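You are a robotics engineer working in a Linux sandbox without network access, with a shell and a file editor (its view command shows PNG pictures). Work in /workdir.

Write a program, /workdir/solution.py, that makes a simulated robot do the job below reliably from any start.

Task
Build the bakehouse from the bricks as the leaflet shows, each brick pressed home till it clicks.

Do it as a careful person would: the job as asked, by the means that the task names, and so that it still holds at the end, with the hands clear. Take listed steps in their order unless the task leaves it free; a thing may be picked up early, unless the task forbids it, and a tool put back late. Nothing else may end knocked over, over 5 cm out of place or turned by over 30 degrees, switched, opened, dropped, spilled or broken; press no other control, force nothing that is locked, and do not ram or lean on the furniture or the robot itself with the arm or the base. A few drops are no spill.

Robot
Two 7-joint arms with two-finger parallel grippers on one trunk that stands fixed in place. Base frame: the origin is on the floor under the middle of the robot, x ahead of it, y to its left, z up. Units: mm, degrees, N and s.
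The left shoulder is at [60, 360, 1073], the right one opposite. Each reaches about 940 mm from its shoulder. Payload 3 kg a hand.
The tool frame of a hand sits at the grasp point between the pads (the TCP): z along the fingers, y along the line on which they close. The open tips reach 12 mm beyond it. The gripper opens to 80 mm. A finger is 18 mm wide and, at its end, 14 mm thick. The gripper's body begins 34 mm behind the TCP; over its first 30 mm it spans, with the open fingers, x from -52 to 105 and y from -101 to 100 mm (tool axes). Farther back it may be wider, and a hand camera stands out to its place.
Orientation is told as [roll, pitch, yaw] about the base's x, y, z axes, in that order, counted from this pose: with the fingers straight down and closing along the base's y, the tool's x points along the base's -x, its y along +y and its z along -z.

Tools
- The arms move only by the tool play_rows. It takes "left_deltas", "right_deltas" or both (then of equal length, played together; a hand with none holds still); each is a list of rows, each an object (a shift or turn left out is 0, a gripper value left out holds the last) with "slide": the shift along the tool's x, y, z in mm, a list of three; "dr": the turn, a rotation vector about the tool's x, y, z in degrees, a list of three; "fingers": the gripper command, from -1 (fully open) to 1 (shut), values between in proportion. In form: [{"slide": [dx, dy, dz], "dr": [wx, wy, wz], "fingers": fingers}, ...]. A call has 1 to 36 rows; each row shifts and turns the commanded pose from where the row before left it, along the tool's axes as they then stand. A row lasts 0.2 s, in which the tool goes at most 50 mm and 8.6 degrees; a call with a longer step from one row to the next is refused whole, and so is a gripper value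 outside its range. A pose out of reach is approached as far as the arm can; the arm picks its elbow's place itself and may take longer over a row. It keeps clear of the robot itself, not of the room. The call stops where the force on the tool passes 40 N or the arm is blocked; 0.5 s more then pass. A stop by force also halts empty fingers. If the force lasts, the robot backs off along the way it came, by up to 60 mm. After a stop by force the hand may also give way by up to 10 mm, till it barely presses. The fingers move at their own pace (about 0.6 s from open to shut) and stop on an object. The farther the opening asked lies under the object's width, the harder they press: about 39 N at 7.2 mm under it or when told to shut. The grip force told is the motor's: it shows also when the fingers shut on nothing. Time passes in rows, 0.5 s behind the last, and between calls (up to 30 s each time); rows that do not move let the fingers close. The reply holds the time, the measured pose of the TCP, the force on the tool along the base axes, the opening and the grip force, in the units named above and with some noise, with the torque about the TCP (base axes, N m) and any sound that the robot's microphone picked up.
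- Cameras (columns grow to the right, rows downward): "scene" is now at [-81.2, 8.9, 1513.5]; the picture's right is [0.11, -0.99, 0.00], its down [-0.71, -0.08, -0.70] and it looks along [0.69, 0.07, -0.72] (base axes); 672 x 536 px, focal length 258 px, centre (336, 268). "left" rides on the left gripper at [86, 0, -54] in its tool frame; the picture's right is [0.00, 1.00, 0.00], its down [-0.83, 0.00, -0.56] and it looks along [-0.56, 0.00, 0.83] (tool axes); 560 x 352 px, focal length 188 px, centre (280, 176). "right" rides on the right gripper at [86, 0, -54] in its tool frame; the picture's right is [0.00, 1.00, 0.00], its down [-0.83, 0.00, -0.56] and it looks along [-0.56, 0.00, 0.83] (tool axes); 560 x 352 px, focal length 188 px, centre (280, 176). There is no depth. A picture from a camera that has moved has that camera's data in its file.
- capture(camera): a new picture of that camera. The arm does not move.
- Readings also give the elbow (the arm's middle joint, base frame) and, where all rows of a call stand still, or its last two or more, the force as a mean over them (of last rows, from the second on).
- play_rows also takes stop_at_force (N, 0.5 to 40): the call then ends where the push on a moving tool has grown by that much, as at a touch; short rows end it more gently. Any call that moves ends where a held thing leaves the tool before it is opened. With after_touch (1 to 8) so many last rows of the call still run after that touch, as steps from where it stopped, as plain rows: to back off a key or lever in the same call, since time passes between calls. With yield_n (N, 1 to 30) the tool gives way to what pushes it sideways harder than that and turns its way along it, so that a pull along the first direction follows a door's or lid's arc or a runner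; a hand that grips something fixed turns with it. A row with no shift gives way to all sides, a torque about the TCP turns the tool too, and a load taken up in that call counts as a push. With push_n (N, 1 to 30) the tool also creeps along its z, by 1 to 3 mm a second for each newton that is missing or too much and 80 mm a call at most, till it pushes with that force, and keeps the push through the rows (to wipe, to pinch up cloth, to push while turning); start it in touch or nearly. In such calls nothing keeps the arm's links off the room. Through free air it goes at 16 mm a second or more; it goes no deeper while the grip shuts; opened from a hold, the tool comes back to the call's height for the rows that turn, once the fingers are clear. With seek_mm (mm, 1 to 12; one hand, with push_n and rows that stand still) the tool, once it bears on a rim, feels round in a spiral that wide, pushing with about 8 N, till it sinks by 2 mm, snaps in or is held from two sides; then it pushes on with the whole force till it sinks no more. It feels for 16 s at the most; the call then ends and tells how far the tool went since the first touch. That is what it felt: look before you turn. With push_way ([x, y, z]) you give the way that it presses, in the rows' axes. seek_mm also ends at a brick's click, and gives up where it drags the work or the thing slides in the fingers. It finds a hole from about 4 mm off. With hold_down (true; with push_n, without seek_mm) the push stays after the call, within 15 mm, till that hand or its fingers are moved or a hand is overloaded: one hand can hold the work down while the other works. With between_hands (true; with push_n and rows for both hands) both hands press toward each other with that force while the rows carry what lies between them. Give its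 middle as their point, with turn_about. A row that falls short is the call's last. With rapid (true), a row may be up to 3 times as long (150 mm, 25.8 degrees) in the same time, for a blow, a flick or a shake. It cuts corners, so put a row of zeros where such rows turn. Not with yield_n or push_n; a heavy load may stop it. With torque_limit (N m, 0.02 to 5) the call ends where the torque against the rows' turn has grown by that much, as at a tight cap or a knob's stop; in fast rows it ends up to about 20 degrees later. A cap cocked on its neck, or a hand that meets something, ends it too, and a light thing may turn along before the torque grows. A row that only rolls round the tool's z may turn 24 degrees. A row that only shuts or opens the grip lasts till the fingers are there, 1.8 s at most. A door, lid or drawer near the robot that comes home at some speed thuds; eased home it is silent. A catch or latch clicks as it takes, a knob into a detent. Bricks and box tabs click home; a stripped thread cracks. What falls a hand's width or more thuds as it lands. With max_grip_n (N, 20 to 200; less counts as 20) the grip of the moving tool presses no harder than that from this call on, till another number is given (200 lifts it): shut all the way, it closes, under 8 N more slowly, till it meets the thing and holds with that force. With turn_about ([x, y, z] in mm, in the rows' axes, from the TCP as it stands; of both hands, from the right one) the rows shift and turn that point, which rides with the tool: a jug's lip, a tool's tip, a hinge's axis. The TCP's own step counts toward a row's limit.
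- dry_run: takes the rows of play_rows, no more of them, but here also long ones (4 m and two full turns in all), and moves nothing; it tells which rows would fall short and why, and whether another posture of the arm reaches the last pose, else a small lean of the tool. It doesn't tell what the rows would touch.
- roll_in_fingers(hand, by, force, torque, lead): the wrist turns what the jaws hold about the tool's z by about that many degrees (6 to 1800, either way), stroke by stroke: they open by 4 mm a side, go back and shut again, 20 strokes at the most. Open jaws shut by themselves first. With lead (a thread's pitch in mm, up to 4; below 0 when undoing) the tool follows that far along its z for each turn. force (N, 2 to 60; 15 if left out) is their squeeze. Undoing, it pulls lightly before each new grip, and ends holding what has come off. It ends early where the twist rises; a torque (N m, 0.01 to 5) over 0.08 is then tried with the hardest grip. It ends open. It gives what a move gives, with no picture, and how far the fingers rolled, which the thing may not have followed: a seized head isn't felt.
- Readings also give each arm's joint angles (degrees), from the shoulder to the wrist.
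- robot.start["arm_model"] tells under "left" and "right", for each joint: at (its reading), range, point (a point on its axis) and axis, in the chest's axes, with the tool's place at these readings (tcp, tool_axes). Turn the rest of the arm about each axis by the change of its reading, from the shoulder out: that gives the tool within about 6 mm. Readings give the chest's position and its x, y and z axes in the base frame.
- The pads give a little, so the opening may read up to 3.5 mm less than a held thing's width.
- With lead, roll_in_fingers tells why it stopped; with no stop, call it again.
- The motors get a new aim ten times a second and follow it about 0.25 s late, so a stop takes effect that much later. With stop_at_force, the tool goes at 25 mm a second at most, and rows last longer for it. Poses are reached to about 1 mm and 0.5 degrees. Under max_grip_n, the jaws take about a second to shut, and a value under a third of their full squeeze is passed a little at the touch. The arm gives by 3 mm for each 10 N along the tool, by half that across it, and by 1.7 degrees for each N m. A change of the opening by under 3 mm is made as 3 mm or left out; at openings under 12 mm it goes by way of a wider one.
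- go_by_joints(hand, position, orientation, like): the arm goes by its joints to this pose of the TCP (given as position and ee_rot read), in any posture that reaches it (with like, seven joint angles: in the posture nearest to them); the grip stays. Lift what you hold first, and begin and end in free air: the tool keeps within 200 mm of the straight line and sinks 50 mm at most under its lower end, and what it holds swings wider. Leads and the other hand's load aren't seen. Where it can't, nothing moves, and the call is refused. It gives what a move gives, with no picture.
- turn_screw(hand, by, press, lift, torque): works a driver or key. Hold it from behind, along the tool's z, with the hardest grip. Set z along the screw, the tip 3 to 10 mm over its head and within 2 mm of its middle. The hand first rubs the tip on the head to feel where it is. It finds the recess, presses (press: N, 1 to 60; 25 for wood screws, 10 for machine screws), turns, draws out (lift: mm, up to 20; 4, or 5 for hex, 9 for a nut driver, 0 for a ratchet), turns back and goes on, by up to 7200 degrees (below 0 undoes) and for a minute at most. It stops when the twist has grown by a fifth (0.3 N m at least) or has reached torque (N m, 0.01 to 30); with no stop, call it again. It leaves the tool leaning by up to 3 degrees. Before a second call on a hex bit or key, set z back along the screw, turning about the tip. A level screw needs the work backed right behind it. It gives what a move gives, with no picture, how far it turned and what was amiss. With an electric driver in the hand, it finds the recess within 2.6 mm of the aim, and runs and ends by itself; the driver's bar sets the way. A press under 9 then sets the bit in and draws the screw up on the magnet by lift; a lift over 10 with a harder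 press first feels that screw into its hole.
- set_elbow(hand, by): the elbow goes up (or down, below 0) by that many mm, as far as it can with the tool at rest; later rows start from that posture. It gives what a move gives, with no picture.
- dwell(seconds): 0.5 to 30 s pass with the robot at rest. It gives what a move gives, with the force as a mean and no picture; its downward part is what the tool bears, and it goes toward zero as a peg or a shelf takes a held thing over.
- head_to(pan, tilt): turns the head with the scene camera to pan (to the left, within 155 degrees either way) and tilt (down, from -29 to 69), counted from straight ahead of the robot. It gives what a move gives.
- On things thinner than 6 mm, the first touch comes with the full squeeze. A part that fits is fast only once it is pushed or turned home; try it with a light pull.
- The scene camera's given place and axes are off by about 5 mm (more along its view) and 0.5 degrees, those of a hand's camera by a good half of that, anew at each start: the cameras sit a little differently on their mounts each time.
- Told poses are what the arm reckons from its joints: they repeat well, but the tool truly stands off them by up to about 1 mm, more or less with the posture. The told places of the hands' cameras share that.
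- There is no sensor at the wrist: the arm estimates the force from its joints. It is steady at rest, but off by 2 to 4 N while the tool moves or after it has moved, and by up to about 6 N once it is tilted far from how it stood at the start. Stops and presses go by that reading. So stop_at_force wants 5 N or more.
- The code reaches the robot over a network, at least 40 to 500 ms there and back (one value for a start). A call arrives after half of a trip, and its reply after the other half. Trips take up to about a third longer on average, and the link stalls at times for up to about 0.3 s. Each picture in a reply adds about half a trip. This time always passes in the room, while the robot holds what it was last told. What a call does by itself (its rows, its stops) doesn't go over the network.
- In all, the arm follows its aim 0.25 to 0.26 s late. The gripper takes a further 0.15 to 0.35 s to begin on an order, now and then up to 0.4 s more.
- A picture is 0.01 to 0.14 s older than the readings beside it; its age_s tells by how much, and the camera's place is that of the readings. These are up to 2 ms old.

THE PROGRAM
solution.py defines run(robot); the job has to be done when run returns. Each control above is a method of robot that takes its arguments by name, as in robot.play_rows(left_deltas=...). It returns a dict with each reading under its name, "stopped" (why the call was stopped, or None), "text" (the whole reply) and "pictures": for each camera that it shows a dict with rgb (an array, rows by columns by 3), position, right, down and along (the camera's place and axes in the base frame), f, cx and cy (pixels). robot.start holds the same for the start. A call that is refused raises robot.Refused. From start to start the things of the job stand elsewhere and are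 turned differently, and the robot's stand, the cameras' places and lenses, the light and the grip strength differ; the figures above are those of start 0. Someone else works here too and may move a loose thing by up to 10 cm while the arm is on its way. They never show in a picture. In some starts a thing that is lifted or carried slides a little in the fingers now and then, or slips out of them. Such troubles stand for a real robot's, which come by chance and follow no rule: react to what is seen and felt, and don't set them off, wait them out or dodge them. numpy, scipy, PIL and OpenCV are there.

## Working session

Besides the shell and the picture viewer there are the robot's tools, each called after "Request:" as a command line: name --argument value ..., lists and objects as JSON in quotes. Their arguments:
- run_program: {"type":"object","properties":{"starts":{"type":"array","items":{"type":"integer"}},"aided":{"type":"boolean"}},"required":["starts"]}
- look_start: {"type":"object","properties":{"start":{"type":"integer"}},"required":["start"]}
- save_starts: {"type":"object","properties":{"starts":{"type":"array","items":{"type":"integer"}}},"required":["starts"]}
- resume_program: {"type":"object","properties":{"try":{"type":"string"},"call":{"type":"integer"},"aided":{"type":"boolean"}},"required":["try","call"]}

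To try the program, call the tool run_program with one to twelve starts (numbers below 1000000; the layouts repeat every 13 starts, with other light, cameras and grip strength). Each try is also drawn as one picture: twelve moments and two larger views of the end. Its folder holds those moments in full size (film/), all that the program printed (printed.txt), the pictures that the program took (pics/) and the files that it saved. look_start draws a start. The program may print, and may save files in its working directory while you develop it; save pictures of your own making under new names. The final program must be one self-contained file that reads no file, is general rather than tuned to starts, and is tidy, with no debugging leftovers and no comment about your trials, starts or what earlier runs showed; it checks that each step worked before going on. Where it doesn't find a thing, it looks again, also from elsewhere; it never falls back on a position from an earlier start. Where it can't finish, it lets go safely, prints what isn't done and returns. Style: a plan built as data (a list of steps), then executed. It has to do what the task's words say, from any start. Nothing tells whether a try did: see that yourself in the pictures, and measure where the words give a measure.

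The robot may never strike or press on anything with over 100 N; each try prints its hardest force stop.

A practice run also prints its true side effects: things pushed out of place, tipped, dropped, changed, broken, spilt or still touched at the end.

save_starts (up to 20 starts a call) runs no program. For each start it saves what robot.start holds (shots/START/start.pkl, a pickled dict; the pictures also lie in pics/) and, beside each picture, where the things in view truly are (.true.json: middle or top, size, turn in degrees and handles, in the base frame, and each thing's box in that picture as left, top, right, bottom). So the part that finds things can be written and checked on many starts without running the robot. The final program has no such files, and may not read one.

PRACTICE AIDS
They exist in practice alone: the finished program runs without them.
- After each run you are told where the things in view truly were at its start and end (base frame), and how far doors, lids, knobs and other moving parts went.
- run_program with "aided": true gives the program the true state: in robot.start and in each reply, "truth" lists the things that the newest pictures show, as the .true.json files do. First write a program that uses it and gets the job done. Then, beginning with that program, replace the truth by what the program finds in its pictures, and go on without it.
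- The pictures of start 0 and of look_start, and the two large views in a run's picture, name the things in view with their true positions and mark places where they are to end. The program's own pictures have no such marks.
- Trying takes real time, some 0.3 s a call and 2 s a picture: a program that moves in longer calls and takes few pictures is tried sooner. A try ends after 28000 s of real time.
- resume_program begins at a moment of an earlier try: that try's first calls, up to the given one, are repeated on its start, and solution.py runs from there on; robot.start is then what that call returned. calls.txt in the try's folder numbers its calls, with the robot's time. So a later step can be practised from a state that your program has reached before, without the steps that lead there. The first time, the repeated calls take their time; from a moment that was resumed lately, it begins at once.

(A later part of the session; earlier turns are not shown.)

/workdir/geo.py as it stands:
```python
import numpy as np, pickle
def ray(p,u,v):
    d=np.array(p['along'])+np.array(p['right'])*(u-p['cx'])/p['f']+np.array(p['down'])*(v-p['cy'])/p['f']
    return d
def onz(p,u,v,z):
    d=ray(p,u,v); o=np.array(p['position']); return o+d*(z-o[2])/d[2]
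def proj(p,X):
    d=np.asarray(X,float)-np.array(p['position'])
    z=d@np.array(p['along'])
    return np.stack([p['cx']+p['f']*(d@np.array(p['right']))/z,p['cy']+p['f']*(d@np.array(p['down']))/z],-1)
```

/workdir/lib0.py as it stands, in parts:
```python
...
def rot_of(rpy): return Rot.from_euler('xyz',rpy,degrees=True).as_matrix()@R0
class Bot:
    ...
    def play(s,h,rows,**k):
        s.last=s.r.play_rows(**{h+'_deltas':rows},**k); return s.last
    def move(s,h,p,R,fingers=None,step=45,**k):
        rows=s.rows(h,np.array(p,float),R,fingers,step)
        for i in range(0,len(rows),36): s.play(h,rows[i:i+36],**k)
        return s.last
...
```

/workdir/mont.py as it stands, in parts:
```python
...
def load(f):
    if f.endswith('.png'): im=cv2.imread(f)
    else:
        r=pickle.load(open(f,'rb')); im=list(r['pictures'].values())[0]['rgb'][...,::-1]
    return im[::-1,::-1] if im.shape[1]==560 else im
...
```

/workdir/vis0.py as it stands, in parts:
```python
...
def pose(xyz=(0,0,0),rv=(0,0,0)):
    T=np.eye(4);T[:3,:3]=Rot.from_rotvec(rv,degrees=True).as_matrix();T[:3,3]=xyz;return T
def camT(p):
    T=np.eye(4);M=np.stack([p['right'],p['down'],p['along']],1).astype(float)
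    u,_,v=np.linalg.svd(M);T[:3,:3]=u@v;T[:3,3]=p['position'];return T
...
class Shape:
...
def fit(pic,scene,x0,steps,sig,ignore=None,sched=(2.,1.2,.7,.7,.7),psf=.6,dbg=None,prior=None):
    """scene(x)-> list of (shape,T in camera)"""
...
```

```bash
cd /workdir; cat lib0.py > solution.py; cat >> solution.py <<'E'
def run(robot):
    b=Bot(robot);h='right'
    k=[0]
    def shot(cmd):
        r=robot.capture(camera=h); r['cmd']=cmd; r['reading']={k:v for k,v in b.last.items() if k!='pictures'}; pickle.dump(r,open(f's{k[0]}.pkl','wb'));k[0]+=1
    R=rot_of([0,0,0]);b.move(h,[649,-289,790],R)
    shot([0,0,0,0])
    for d in [(.3,0,0,0)]*4+[(-.3,0,0,0)]*4+[(0,.3,0,0)]*4+[(0,-.3,0,0)]*4+[(0,0,0,.3)]*3+[(0,0,0,-.3)]*3:
        b.play(h,[{'slide':list(d[:3]),'dr':[0,0,d[3]]}]);shot(d)
    for d in [(0,0,0,0)]*2+[(.3,.3,0,.3)]*4+[(-.3,-.3,0,-.3)]*4:
        b.play(h,[{'slide':[4+d[0],4+d[1],-8],'dr':[0,0,d[3]+2]},{},{'slide':[-4,-4,8],'dr':[0,0,-2]}]);shot(d)
    for d in [(0,0,2,0)]*4:
        b.play(h,[{'slide':list(d[:3]),'dr':[0,0,d[3]]}]);shot(d)
E
cat > t4.py <<'E'
from vis0 import *
from lib0 import rot_of
import sys,glob
np.set_printoptions(precision=2,suppress=True,linewidth=170,floatmode='fixed',sign=' ')
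d=sys.argv[1]
def vec(T): return np.r_[T[:3,3],Rot.from_matrix(T[:3,:3]).as_rotvec(degrees=True)[2]]
def tool(r,h):
    T=np.eye(4);T[:3,:3]=rot_of(r[h+'_ee_rot']);T[:3,3]=r[h+'_position'];return T
sh=Shape(10,6,6.4);T0=pose((629,-289,740),(0,0,-90));M=pose((0,0,7.5));TC=pose((86.3,0,-54.3))@pose(rv=Rot.from_euler('xyz',[-34.2,0,90],degrees=True).as_rotvec(degrees=True))
ign=np.zeros((352,560),bool);ign[232:,:]=True;ign[232:,215:345]=False
x=np.zeros(6);cum=np.zeros(4)
for k in range(len(glob.glob(d+'/s*.pkl'))):
    r=pickle.load(open(f'{d}/s{k}.pkl','rb'));p=r['pictures']['right']
    C=np.linalg.inv(camT(p)@M)
    x,H,e,dx=fit(p,lambda x:[(sh,C@T0@pose(x[:3],x[3:]))],x,[.4,.4,.4,.5,.5,.4],[5,5,5,2,2,5],ign,sched=(2,1.2,.7,.7) if k==0 else (.7,.7,.7))
    A=[np.linalg.inv(TC@M@C@T0@pose(x[:3],x[3:])),camT(p)@np.linalg.inv(TC),tool(r['reading'],'right')]
    if k==0:A0=A
    cum+=r['cmd'];print(k,cum,'vis/cam/tcp minus cmd',*[vec(np.linalg.inv(a0)@a)-cum for a0,a in zip(A0,A)])
E
```

```text
(no output)
```

Request:
run_program --starts '[9]'

```text
start 9: the program ran to its end; ended at 64 s after 74 calls; force stops 0; side effects: none; picture: runs/008_start9/film.png
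truly, at the start (base frame, mm): green base plate middle [629.0, -289.0, 745.0], turned -90.0 degrees; orange two-by-two building plate middle [832.0, 298.0, 745.0], turned -47.0 degrees; grey two-by-two brick middle [595.0, -432.0, 752.0], turned -100.0 degrees; grey two-by-two brick middle [778.0, -80.0, 752.0], turned 115.0 degrees; white two-by-six arch brick middle [831.0, 5.0, 752.0], turned 52.0 degrees; white two-by-two brick middle [786.0, -281.0, 752.0], turned -147.0 degrees; white two-by-two brick middle [695.0, 239.0, 752.0], turned 61.0 degrees; brown two-by-eight building plate middle [643.0, 361.0, 745.0], turned 93.0 degrees; red two-by-two brick middle [654.0, -520.0, 752.0], turned 6.0 degrees; red two-by-three sloped brick middle [706.0, -99.0, 752.0], turned 135.0 degrees; red two-by-three sloped brick middle [798.0, -192.0, 752.0], turned 15.0 degrees; black two-by-two brick middle [759.0, -525.0, 752.0], turned -67.0 degrees; brown two-by-two brick middle [748.0, 51.0, 752.0], turned -133.0 degrees; yellow two-by-two sloped brick middle [861.0, -451.0, 752.0], turned -35.0 degrees; white round brick middle [588.0, -52.0, 752.0], turned 157.0 degrees
truly, at the end (base frame, mm): green base plate middle [603.0, -228.0, 745.0], turned -90.0 degrees; orange two-by-two building plate middle [832.0, 298.0, 745.0], turned -47.0 degrees; grey two-by-two brick middle [595.0, -432.0, 752.0], turned -100.0 degrees; grey two-by-two brick middle [778.0, -80.0, 752.0], turned 115.0 degrees; white two-by-six arch brick middle [831.0, 5.0, 752.0], turned 52.0 degrees; white two-by-two brick middle [786.0, -281.0, 752.0], turned -147.0 degrees; white two-by-two brick middle [695.0, 239.0, 752.0], turned 61.0 degrees; brown two-by-eight building plate middle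 [643.0, 361.0, 745.0], turned 93.0 degrees; red two-by-two brick middle [654.0, -520.0, 752.0], turned 6.0 degrees; red two-by-three sloped brick middle [706.0, -99.0, 752.0], turned 135.0 degrees; red two-by-three sloped brick middle [798.0, -192.0, 752.0], turned 15.0 degrees; black two-by-two brick middle [759.0, -525.0, 752.0], turned -67.0 degrees; brown two-by-two brick middle [748.0, 51.0, 752.0], turned -133.0 degrees; yellow two-by-two sloped brick middle [861.0, -451.0, 752.0], turned -35.0 degrees; white round brick middle [588.0, -52.0, 752.0], turned 157.0 degrees
```

```bash
cd /workdir; python3 t4.py runs/008_start9 | sed 's/vis.cam.tcp minus cmd//'
```

```text
0 [ 0.00  0.00  0.00  0.00]  [ 0.00  0.00  0.00  0.00] [ 0.00 -0.00  0.00  0.00] [ 0.00  0.00  0.00 -0.00]
1 [ 0.30  0.00  0.00  0.00]  [-0.38  0.11  0.10 -0.13] [-0.34  0.10  0.03  0.01] [-0.20  0.20  0.30 -0.00]
2 [ 0.60  0.00  0.00  0.00]  [-0.51  0.23  0.08 -0.23] [-0.64  0.11  0.04  0.00] [-0.50  0.10  0.30 -0.00]
3 [ 0.90  0.00  0.00  0.00]  [ 0.85  0.45 -0.43 -0.55] [ 0.24  0.09 -0.29 -0.00] [-0.10  0.10  0.20 -0.00]
4 [ 1.20  0.00  0.00  0.00]  [ 0.81  0.34 -0.49 -0.83] [-0.04  0.09 -0.17 -0.00] [-0.30  0.10  0.30 -0.00]
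5 [ 0.90  0.00  0.00  0.00]  [ 1.21  0.39 -0.75 -0.89] [ 0.26  0.09 -0.17 -0.00] [-0.00  0.10  0.30 -0.00]
6 [ 0.60  0.00  0.00  0.00]  [ 1.61  0.43 -1.04 -0.93] [ 0.56  0.09 -0.17 -0.00] [ 0.30  0.10  0.30 -0.00]
7 [ 0.30  0.00  0.00  0.00]  [ 0.82  0.44 -0.98 -0.82] [-0.26 -0.09  0.11  0.00] [-0.30  0.10  0.30 -0.00]
8 [-0.00  0.00  0.00  0.00]  [ 0.78  0.56 -0.95 -0.79] [-0.06 -0.09  0.11  0.00] [-0.10  0.20  0.20 -0.00]
9 [-0.00  0.30  0.00  0.00]  [ 0.67  0.31 -0.90 -0.77] [-0.06 -0.39  0.11  0.00] [-0.10 -0.10  0.20 -0.00]
10 [-0.00  0.60  0.00  0.00]  [ 0.51  1.16 -0.98 -0.78] [-0.13  0.40 -0.05  0.01] [-0.10  0.60  0.30 -0.00]
11 [-0.00  0.90  0.00  0.00]  [ 0.41  0.89 -0.97 -0.80] [-0.13  0.10 -0.05  0.01] [-0.10  0.20  0.30 -0.00]
12 [-0.00  1.20  0.00  0.00]  [ 0.27  0.60 -0.96 -0.81] [-0.13 -0.21 -0.05  0.01] [-0.10 -0.00  0.30 -0.00]
13 [-0.00  0.90  0.00  0.00]  [ 0.21  1.15 -1.05 -0.75] [-0.13  0.10 -0.05  0.01] [-0.10  0.20  0.30 -0.00]
14 [-0.00  0.60  0.00  0.00]  [ 0.03  1.51 -1.02 -0.77] [-0.13  0.39 -0.05  0.01] [-0.10  0.60  0.30 -0.00]
15 [-0.00  0.30  0.00  0.00]  [-0.08  1.82 -1.01 -0.85] [-0.13  0.70 -0.05  0.01] [-0.10  0.80  0.30 -0.00]
16 [-0.00 -0.00  0.00  0.00]  [ 0.15  1.20 -1.19 -0.93] [-0.04  0.03 -0.07 -0.01] [ 0.10  0.10  0.20 -0.00]
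17 [-0.00 -0.00  0.00  0.30]  [ 0.12  1.16 -1.19 -1.36] [ 0.06  0.03  0.04 -0.32] [-0.00  0.10  0.20 -0.30]
18 [-0.00 -0.00  0.00  0.60]  [ 0.14  1.28 -1.32 -1.30] [ 0.07  0.07  0.04 -0.10] [-0.00 -0.00  0.20 -0.00]
19 [-0.00 -0.00  0.00  0.90]  [ 0.21  1.30 -1.46 -1.75] [ 0.07  0.07  0.04 -0.40] [-0.00  0.10  0.20 -0.40]
20 [-0.00 -0.00  0.00  0.60]  [ 0.42  1.33 -1.70 -1.60] [ 0.07  0.07  0.04 -0.10] [-0.00  0.10  0.20 -0.10]
21 [-0.00 -0.00  0.00  0.30]  [ 0.79  1.08 -2.13 -1.98] [ 0.17 -0.21  0.05 -0.30] [ 0.10  0.20  0.20 -0.30]
22 [-0.00 -0.00  0.00 -0.00]  [ 1.03  1.45 -2.40 -1.82] [ 0.07 -0.11  0.05  0.01] [-0.00  0.10  0.20 -0.00]
23 [-0.00 -0.00  0.00 -0.00]  [ 1.48  1.58 -2.16 -2.19] [ 0.14 -0.21  0.51 -0.14] [-0.10  0.20  0.20 -0.20]
24 [-0.00 -0.00  0.00 -0.00]  [ 1.69  1.93 -3.22 -2.16] [ 0.22  0.08 -0.23 -0.01] [ 0.20  0.50 -0.10 -0.00]
25 [ 0.30  0.30  0.00  0.30]  [ 1.98  1.90 -3.41 -2.50] [ 0.28  0.19 -0.10 -0.26] [ 0.20  0.70 -0.20 -0.30]
26 [ 0.60  0.60  0.00  0.60]  [ 2.62  1.42 -3.67 -2.64] [ 0.65 -0.43 -0.15 -0.28] [ 0.40 -0.00  0.20 -0.30]
27 [ 0.90  0.90  0.00  0.90]  [ 3.12  1.05 -3.24 -2.37] [ 1.06 -0.82  0.56 -0.06] [ 0.60 -0.11  0.20 -0.10]
28 [ 1.20  1.20  0.00  1.20]  [ 3.33  1.21 -3.99 -2.49] [ 1.13 -0.48  0.01 -0.21] [ 0.60 -0.01  0.21 -0.20]
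29 [ 0.90  0.90  0.00  0.90]  [ 3.21  1.14 -3.56 -2.40] [ 1.03 -0.71  0.52 -0.24] [ 0.40  0.09  0.30 -0.20]
30 [ 0.60  0.60  0.00  0.60]  [ 3.12  1.18 -3.58 -2.30] [ 0.93 -0.90  0.47 -0.22] [ 0.40 -0.00  0.50 -0.20]
31 [ 0.30  0.30  0.00  0.30]  [ 3.19  1.18 -3.58 -2.23] [ 1.15 -0.94  0.36 -0.22] [ 1.10 -0.51  0.10 -0.20]
32 [-0.00 -0.00  0.00 -0.00]  [ 3.23  0.81 -3.89 -2.37] [ 1.07 -1.26  0.24 -0.24] [ 1.30 -0.70  0.20 -0.30]
33 [-0.00 -0.00  2.00 -0.00]  [ 3.78  1.09 -3.97 -2.34] [ 1.27 -1.18  0.04 -0.23] [ 1.09 -1.11  0.60 -0.20]
34 [-0.00 -0.00  4.00 -0.00]  [ 3.97  0.89 -3.81 -2.36] [ 1.28 -1.31  0.35 -0.22] [ 1.29 -1.01  0.60 -0.20]
35 [-0.00 -0.00  6.00 -0.00]  [ 4.30  1.32 -3.89 -2.29] [ 1.30 -1.01  0.17 -0.22] [ 1.09 -1.02  0.50 -0.20]
36 [-0.00 -0.00  8.00 -0.00]  [ 4.67  1.30 -4.20 -2.25] [ 1.37 -1.11 -0.08 -0.23] [ 0.98 -0.92  0.60 -0.20]
```

```bash
cd /workdir; sed -i 's/629,-289,740/603,-228,740/; s/sched=(2,1.2,.7,.7) if/sched=(3,3,2,2,1.2,.7,.7) if/' t4.py; python3 t4.py runs/008_start9 | sed 's/vis.cam.tcp minus cmd//'
```

```text
0 [ 0.00  0.00  0.00  0.00]  [ 0.00  0.00  0.00 -0.00] [ 0.00 -0.00  0.00  0.00] [ 0.00  0.00  0.00 -0.00]
1 [ 0.30  0.00  0.00  0.00]  [-0.37  1.12 -0.31 -0.01] [-0.34  0.10  0.03  0.01] [-0.20  0.20  0.30 -0.00]
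2 [ 0.60  0.00  0.00  0.00]  [-0.84  2.19 -0.53 -0.13] [-0.64  0.11  0.04  0.00] [-0.50  0.10  0.30 -0.00]
3 [ 0.90  0.00  0.00  0.00]  [-0.52  2.61  1.25 -0.49] [ 0.24  0.09 -0.29 -0.00] [-0.10  0.10  0.20 -0.00]
4 [ 1.20  0.00  0.00  0.00]  [-0.02  2.79  1.09 -0.89] [-0.04  0.09 -0.17 -0.00] [-0.30  0.10  0.30 -0.00]
5 [ 0.90  0.00  0.00  0.00]  [ 2.88  1.84 -2.47 -0.08] [ 0.26  0.09 -0.17 -0.00] [-0.00  0.10  0.30 -0.00]
6 [ 0.60  0.00  0.00  0.00]  [ 3.24  1.84 -2.63 -0.07] [ 0.56  0.09 -0.17 -0.00] [ 0.30  0.10  0.30 -0.00]
7 [ 0.30  0.00  0.00  0.00]  [ 2.58  1.80 -2.65 -0.06] [-0.26 -0.09  0.11  0.00] [-0.30  0.10  0.30 -0.00]
8 [-0.00  0.00  0.00  0.00]  [ 2.84  1.81 -2.67 -0.08] [-0.06 -0.09  0.11  0.00] [-0.10  0.20  0.20 -0.00]
9 [-0.00  0.30  0.00  0.00]  [ 2.85  1.49 -2.68 -0.07] [-0.06 -0.39  0.11  0.00] [-0.10 -0.10  0.20 -0.00]
10 [-0.00  0.60  0.00  0.00]  [ 2.83  2.19 -2.62 -0.08] [-0.13  0.40 -0.05  0.01] [-0.10  0.60  0.30 -0.00]
11 [-0.00  0.90  0.00  0.00]  [ 2.80  1.89 -2.66 -0.08] [-0.13  0.10 -0.05  0.01] [-0.10  0.20  0.30 -0.00]
12 [-0.00  1.20  0.00  0.00]  [ 2.81  1.58 -2.66 -0.08] [-0.13 -0.21 -0.05  0.01] [-0.10 -0.00  0.30 -0.00]
13 [-0.00  0.90  0.00  0.00]  [ 2.81  1.91 -2.66 -0.08] [-0.13  0.10 -0.05  0.01] [-0.10  0.20  0.30 -0.00]
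14 [-0.00  0.60  0.00  0.00]  [ 2.81  2.18 -2.65 -0.08] [-0.13  0.39 -0.05  0.01] [-0.10  0.60  0.30 -0.00]
15 [-0.00  0.30  0.00  0.00]  [ 2.80  2.50 -2.66 -0.08] [-0.13  0.70 -0.05  0.01] [-0.10  0.80  0.30 -0.00]
16 [-0.00 -0.00  0.00  0.00]  [ 2.84  1.77 -2.71 -0.07] [-0.04  0.03 -0.07 -0.01] [ 0.10  0.10  0.20 -0.00]
17 [-0.00 -0.00  0.00  0.30]  [ 2.87  1.80 -2.68 -0.37] [ 0.06  0.03  0.04 -0.32] [-0.00  0.10  0.20 -0.30]
18 [-0.00 -0.00  0.00  0.60]  [ 2.85  1.78 -2.68 -0.17] [ 0.07  0.07  0.04 -0.10] [-0.00 -0.00  0.20 -0.00]
19 [-0.00 -0.00  0.00  0.90]  [ 2.86  1.77 -2.69 -0.47] [ 0.07  0.07  0.04 -0.40] [-0.00  0.10  0.20 -0.40]
20 [-0.00 -0.00  0.00  0.60]  [ 2.87  1.78 -2.67 -0.17] [ 0.07  0.07  0.04 -0.10] [-0.00  0.10  0.20 -0.10]
21 [-0.00 -0.00  0.00  0.30]  [ 2.87  1.75 -2.66 -0.37] [ 0.17 -0.21  0.05 -0.30] [ 0.10  0.20  0.20 -0.30]
22 [-0.00 -0.00  0.00 -0.00]  [ 2.86  1.77 -2.68 -0.07] [ 0.07 -0.11  0.05  0.01] [-0.00  0.10  0.20 -0.00]
23 [-0.00 -0.00  0.00 -0.00]  [ 2.91  1.49 -2.17 -0.19] [ 0.14 -0.21  0.51 -0.14] [-0.10  0.20  0.20 -0.20]
24 [-0.00 -0.00  0.00 -0.00]  [ 2.99  2.01 -2.86 -0.10] [ 0.22  0.08 -0.23 -0.01] [ 0.20  0.50 -0.10 -0.00]
25 [ 0.30  0.30  0.00  0.30]  [ 3.08  2.13 -2.87 -0.33] [ 0.28  0.19 -0.10 -0.26] [ 0.20  0.70 -0.20 -0.30]
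26 [ 0.60  0.60  0.00  0.60]  [ 3.39  1.56 -2.64 -0.36] [ 0.65 -0.43 -0.15 -0.28] [ 0.40 -0.00  0.20 -0.30]
27 [ 0.90  0.90  0.00  0.90]  [ 3.85  1.08 -2.06 -0.16] [ 1.06 -0.82  0.56 -0.06] [ 0.60 -0.11  0.20 -0.10]
28 [ 1.20  1.20  0.00  1.20]  [ 3.72  1.17 -2.60 -0.27] [ 1.13 -0.48  0.01 -0.21] [ 0.60 -0.01  0.21 -0.20]
29 [ 0.90  0.90  0.00  0.90]  [ 3.74  1.24 -2.12 -0.31] [ 1.03 -0.71  0.52 -0.24] [ 0.40  0.09  0.30 -0.20]
30 [ 0.60  0.60  0.00  0.60]  [ 3.68  1.12 -2.13 -0.30] [ 0.93 -0.90  0.47 -0.22] [ 0.40 -0.00  0.50 -0.20]
31 [ 0.30  0.30  0.00  0.30]  [ 4.03  0.82 -2.51 -0.29] [ 1.15 -0.94  0.36 -0.22] [ 1.10 -0.51  0.10 -0.20]
32 [-0.00 -0.00  0.00 -0.00]  [ 3.98  0.70 -2.58 -0.30] [ 1.07 -1.26  0.24 -0.24] [ 1.30 -0.70  0.20 -0.30]
33 [-0.00 -0.00  2.00 -0.00]  [ 4.03  0.58 -2.41 -0.30] [ 1.27 -1.18  0.04 -0.23] [ 1.09 -1.11  0.60 -0.20]
34 [-0.00 -0.00  4.00 -0.00]  [ 4.02  0.52 -2.40 -0.30] [ 1.28 -1.31  0.35 -0.22] [ 1.29 -1.01  0.60 -0.20]
35 [-0.00 -0.00  6.00 -0.00]  [ 4.02  0.42 -2.47 -0.29] [ 1.30 -1.01  0.17 -0.22] [ 1.09 -1.02  0.50 -0.20]
36 [-0.00 -0.00  8.00 -0.00]  [ 4.04  0.37 -2.46 -0.29] [ 1.37 -1.11 -0.08 -0.23] [ 0.98 -0.92  0.60 -0.20]
```

Request:
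save_starts --starts '[13,14,15,16,17,18,19,20,21,22,23,24,25,26,27,28,29,30,31,32]'

```text
shots/13: start.pkl, pics/000_scene.true.json, pics/000_right.true.json, pics/000_left.true.json
shots/14: start.pkl, pics/000_scene.true.json, pics/000_right.true.json, pics/000_left.true.json
shots/15: start.pkl, pics/000_scene.true.json, pics/000_right.true.json, pics/000_left.true.json
shots/16: start.pkl, pics/000_scene.true.json, pics/000_right.true.json, pics/000_left.true.json
shots/17: start.pkl, pics/000_scene.true.json, pics/000_right.true.json, pics/000_left.true.json
shots/18: start.pkl, pics/000_scene.true.json, pics/000_right.true.json, pics/000_left.true.json
shots/19: start.pkl, pics/000_scene.true.json, pics/000_right.true.json, pics/000_left.true.json
shots/20: start.pkl, pics/000_scene.true.json, pics/000_right.true.json, pics/000_left.true.json
shots/21: start.pkl, pics/000_scene.true.json, pics/000_right.true.json, pics/000_left.true.json
shots/22: start.pkl, pics/000_scene.true.json, pics/000_right.true.json, pics/000_left.true.json
shots/23: start.pkl, pics/000_scene.true.json, pics/000_right.true.json, pics/000_left.true.json
shots/24: start.pkl, pics/000_scene.true.json, pics/000_right.true.json, pics/000_left.true.json
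shots/25: start.pkl, pics/000_scene.true.json, pics/000_right.true.json, pics/000_left.true.json
shots/26: start.pkl, pics/000_scene.true.json, pics/000_right.true.json, pics/000_left.true.json
shots/27: start.pkl, pics/000_scene.true.json, pics/000_right.true.json, pics/000_left.true.json
shots/28: start.pkl, pics/000_scene.true.json, pics/000_right.true.json, pics/000_left.true.json
shots/29: start.pkl, pics/000_scene.true.json, pics/000_right.true.json, pics/000_left.true.json
shots/30: start.pkl, pics/000_scene.true.json, pics/000_right.true.json, pics/000_left.true.json
shots/31: start.pkl, pics/000_scene.true.json, pics/000_right.true.json, pics/000_left.true.json
shots/32: start.pkl, pics/000_scene.true.json, pics/000_right.true.json, pics/000_left.true.json
```

Request:
save_starts --starts '[33,34,35,36,37,38,39,40,41,42,43,44,45,46,47,48,49,50,51,52]'

```text
shots/33: start.pkl, pics/000_scene.true.json, pics/000_right.true.json, pics/000_left.true.json
shots/34: start.pkl, pics/000_scene.true.json, pics/000_right.true.json, pics/000_left.true.json
shots/35: start.pkl, pics/000_scene.true.json, pics/000_right.true.json, pics/000_left.true.json
shots/36: start.pkl, pics/000_scene.true.json, pics/000_right.true.json, pics/000_left.true.json
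shots/37: start.pkl, pics/000_scene.true.json, pics/000_right.true.json, pics/000_left.true.json
shots/38: start.pkl, pics/000_scene.true.json, pics/000_right.true.json, pics/000_left.true.json
shots/39: start.pkl, pics/000_scene.true.json, pics/000_right.true.json, pics/000_left.true.json
shots/40: start.pkl, pics/000_scene.true.json, pics/000_right.true.json, pics/000_left.true.json
shots/41: start.pkl, pics/000_scene.true.json, pics/000_right.true.json, pics/000_left.true.json
shots/42: start.pkl, pics/000_scene.true.json, pics/000_right.true.json, pics/000_left.true.json
shots/43: start.pkl, pics/000_scene.true.json, pics/000_right.true.json, pics/000_left.true.json
shots/44: start.pkl, pics/000_scene.true.json, pics/000_right.true.json, pics/000_left.true.json
shots/45: start.pkl, pics/000_scene.true.json, pics/000_right.true.json, pics/000_left.true.json
shots/46: start.pkl, pics/000_scene.true.json, pics/000_right.true.json, pics/000_left.true.json
shots/47: start.pkl, pics/000_scene.true.json, pics/000_right.true.json, pics/000_left.true.json
shots/48: start.pkl, pics/000_scene.true.json, pics/000_right.true.json, pics/000_left.true.json
shots/49: start.pkl, pics/000_scene.true.json, pics/000_right.true.json, pics/000_left.true.json
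shots/50: start.pkl, pics/000_scene.true.json, pics/000_right.true.json, pics/000_left.true.json
shots/51: start.pkl, pics/000_scene.true.json, pics/000_right.true.json, pics/000_left.true.json
shots/52: start.pkl, pics/000_scene.true.json, pics/000_right.true.json, pics/000_left.true.json
```

```bash
cd /workdir; cat > col.py <<'E'
from vis0 import *
from geo import proj
import json
def truth(s):
    d={}
    for c in ['scene','left','right']:
        for t in json.load(open(f'shots/{s}/pics/000_{c}.true.json'))['things']: d[(t['name'],tuple(t['centre']))]=t
    return list(d.values())
if __name__=='__main__':
  rows=[];tabs=[]
  for s in range(53):
    st=pickle.load(open(f'shots/{s}/start.pkl','rb'));tr=truth(s)
    if s>=13:
        a=sorted((t['name'],t['centre'],t['yaw']) for t in tr);b=sorted((t['name'],t['centre'],t['yaw']) for t in truth(s%13))
        if a!=b: print(s,'differs',len(a),a[0],b[0])
    for c in ('left','right'):
        p=st['pictures'][c];im=cv2.GaussianBlur(p['rgb'].astype(np.float32),(0,0),.7)
        g=np.array([(x,y,740) for x in range(600,950,10) for y in range(-450,450,10)]);uv=proj(p,g).astype(int)
        uv=uv[(uv[:,0]>=0)&(uv[:,0]<560)&(uv[:,1]>=0)&(uv[:,1]<230)];px=im[uv[:,1],uv[:,0]];tab=np.median(px,0);tabs.append(tab)
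        for q in px[::60]: rows.append(('table',*q,*tab))
        for t in tr:
            if 'round' in t['name'] or 'leaflet' in t['name']: continue
            u,v=proj(p,t['centre'])
            if 60<u<500 and 20<v<228:
                for du,dv in((0,0),(2,2),(-2,2),(2,-2),(-2,-2)): rows.append((t['name'].split()[0],*im[int(v+dv),int(u+du)],*tab))
  pickle.dump(rows,open('colrows.pkl','wb'))
  tabs=np.array(tabs);print(tabs.min(0),np.median(tabs,0),tabs.max(0))
  cols=dict(table=(200,80,150),white=(200,200,200),grey=(110,110,110),black=(0,0,0),brown=(30,60,120),red=(0,0,255),orange=(0,130,255),yellow=(0,210,230),green=(0,160,0))
  im=np.full((700,1400,3),255,np.uint8)
  for n,*v in rows:
    v=np.array(v);l=np.log((v[:3]/v[3:]*[120,90,150]+8))
    a=l[0]-l[1];b=l[2]-l[1];L=l.mean()
    cv2.circle(im,(int(250+a*150),int(200-b*150)),1,cols[n],-1)
    cv2.circle(im,(int(950+(l[0]-l[2])*130),int(700-(L-2)*180)),1,cols[n],-1)
  cv2.line(im,(250,0),(250,700),(0,0,0));cv2.line(im,(0,200),(700,200),(0,0,0));cv2.line(im,(950,0),(950,700),(0,0,0))
  cv2.imwrite('pics/a.png',im)
E
python3 col.py
```

```text
13 differs 15 ('black two-by-two brick', [714.0, -326.0, 752.0], -91.0) ('black two-by-two brick', [714.0, -327.0, 752.0], -91.0)
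16 differs 15 ('black two-by-two brick', [647.0, -335.0, 752.0], 69.0) ('black two-by-two brick', [647.0, -334.0, 752.0], 69.0)
19 differs 15 ('black two-by-two brick', [710.0, -135.0, 752.0], -29.0) ('black two-by-two brick', [710.0, -135.0, 752.0], -29.0)
25 differs 15 ('black two-by-two brick', [750.0, 118.0, 752.0], 150.0) ('black two-by-two brick', [750.0, 117.0, 752.0], 150.0)
29 differs 15 ('black two-by-two brick', [647.0, -335.0, 752.0], 69.0) ('black two-by-two brick', [647.0, -334.0, 752.0], 69.0)
32 differs 15 ('black two-by-two brick', [710.0, -135.0, 752.0], -29.0) ('black two-by-two brick', [710.0, -135.0, 752.0], -29.0)
33 differs 15 ('black two-by-two brick', [923.0, -196.0, 752.0], -108.0) ('black two-by-two brick', [923.0, -196.0, 752.0], -108.0)
35 differs 15 ('black two-by-two brick', [759.0, -525.0, 752.0], -67.0) ('black two-by-two brick', [759.0, -525.0, 752.0], -67.0)
37 differs 15 ('black two-by-two brick', [743.0, -229.0, 752.0], -60.0) ('black two-by-two brick', [743.0, -229.0, 752.0], -60.0)
39 differs 15 ('black two-by-two brick', [714.0, -326.0, 752.0], -91.0) ('black two-by-two brick', [714.0, -327.0, 752.0], -91.0)
41 differs 15 ('black two-by-two brick', [650.0, -501.0, 752.0], 97.0) ('black two-by-two brick', [650.0, -501.0, 752.0], 97.0)
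42 differs 15 ('black two-by-two brick', [647.0, -335.0, 752.0], 69.0) ('black two-by-two brick', [647.0, -334.0, 752.0], 69.0)
48 differs 15 ('black two-by-two brick', [759.0, -525.0, 752.0], -67.0) ('black two-by-two brick', [759.0, -525.0, 752.0], -67.0)
51 differs 15 ('black two-by-two brick', [750.0, 118.0, 752.0], 150.0) ('black two-by-two brick', [750.0, 117.0, 752.0], 150.0)
52 differs 15 ('black two-by-two brick', [714.0, -326.0, 752.0], -91.0) ('black two-by-two brick', [714.0, -327.0, 752.0], -91.0)
[85.67146  62.470245 85.05847 ] [118.410675  96.408554 132.90799 ] [153.88991 122.92082 173.2473 ]
```

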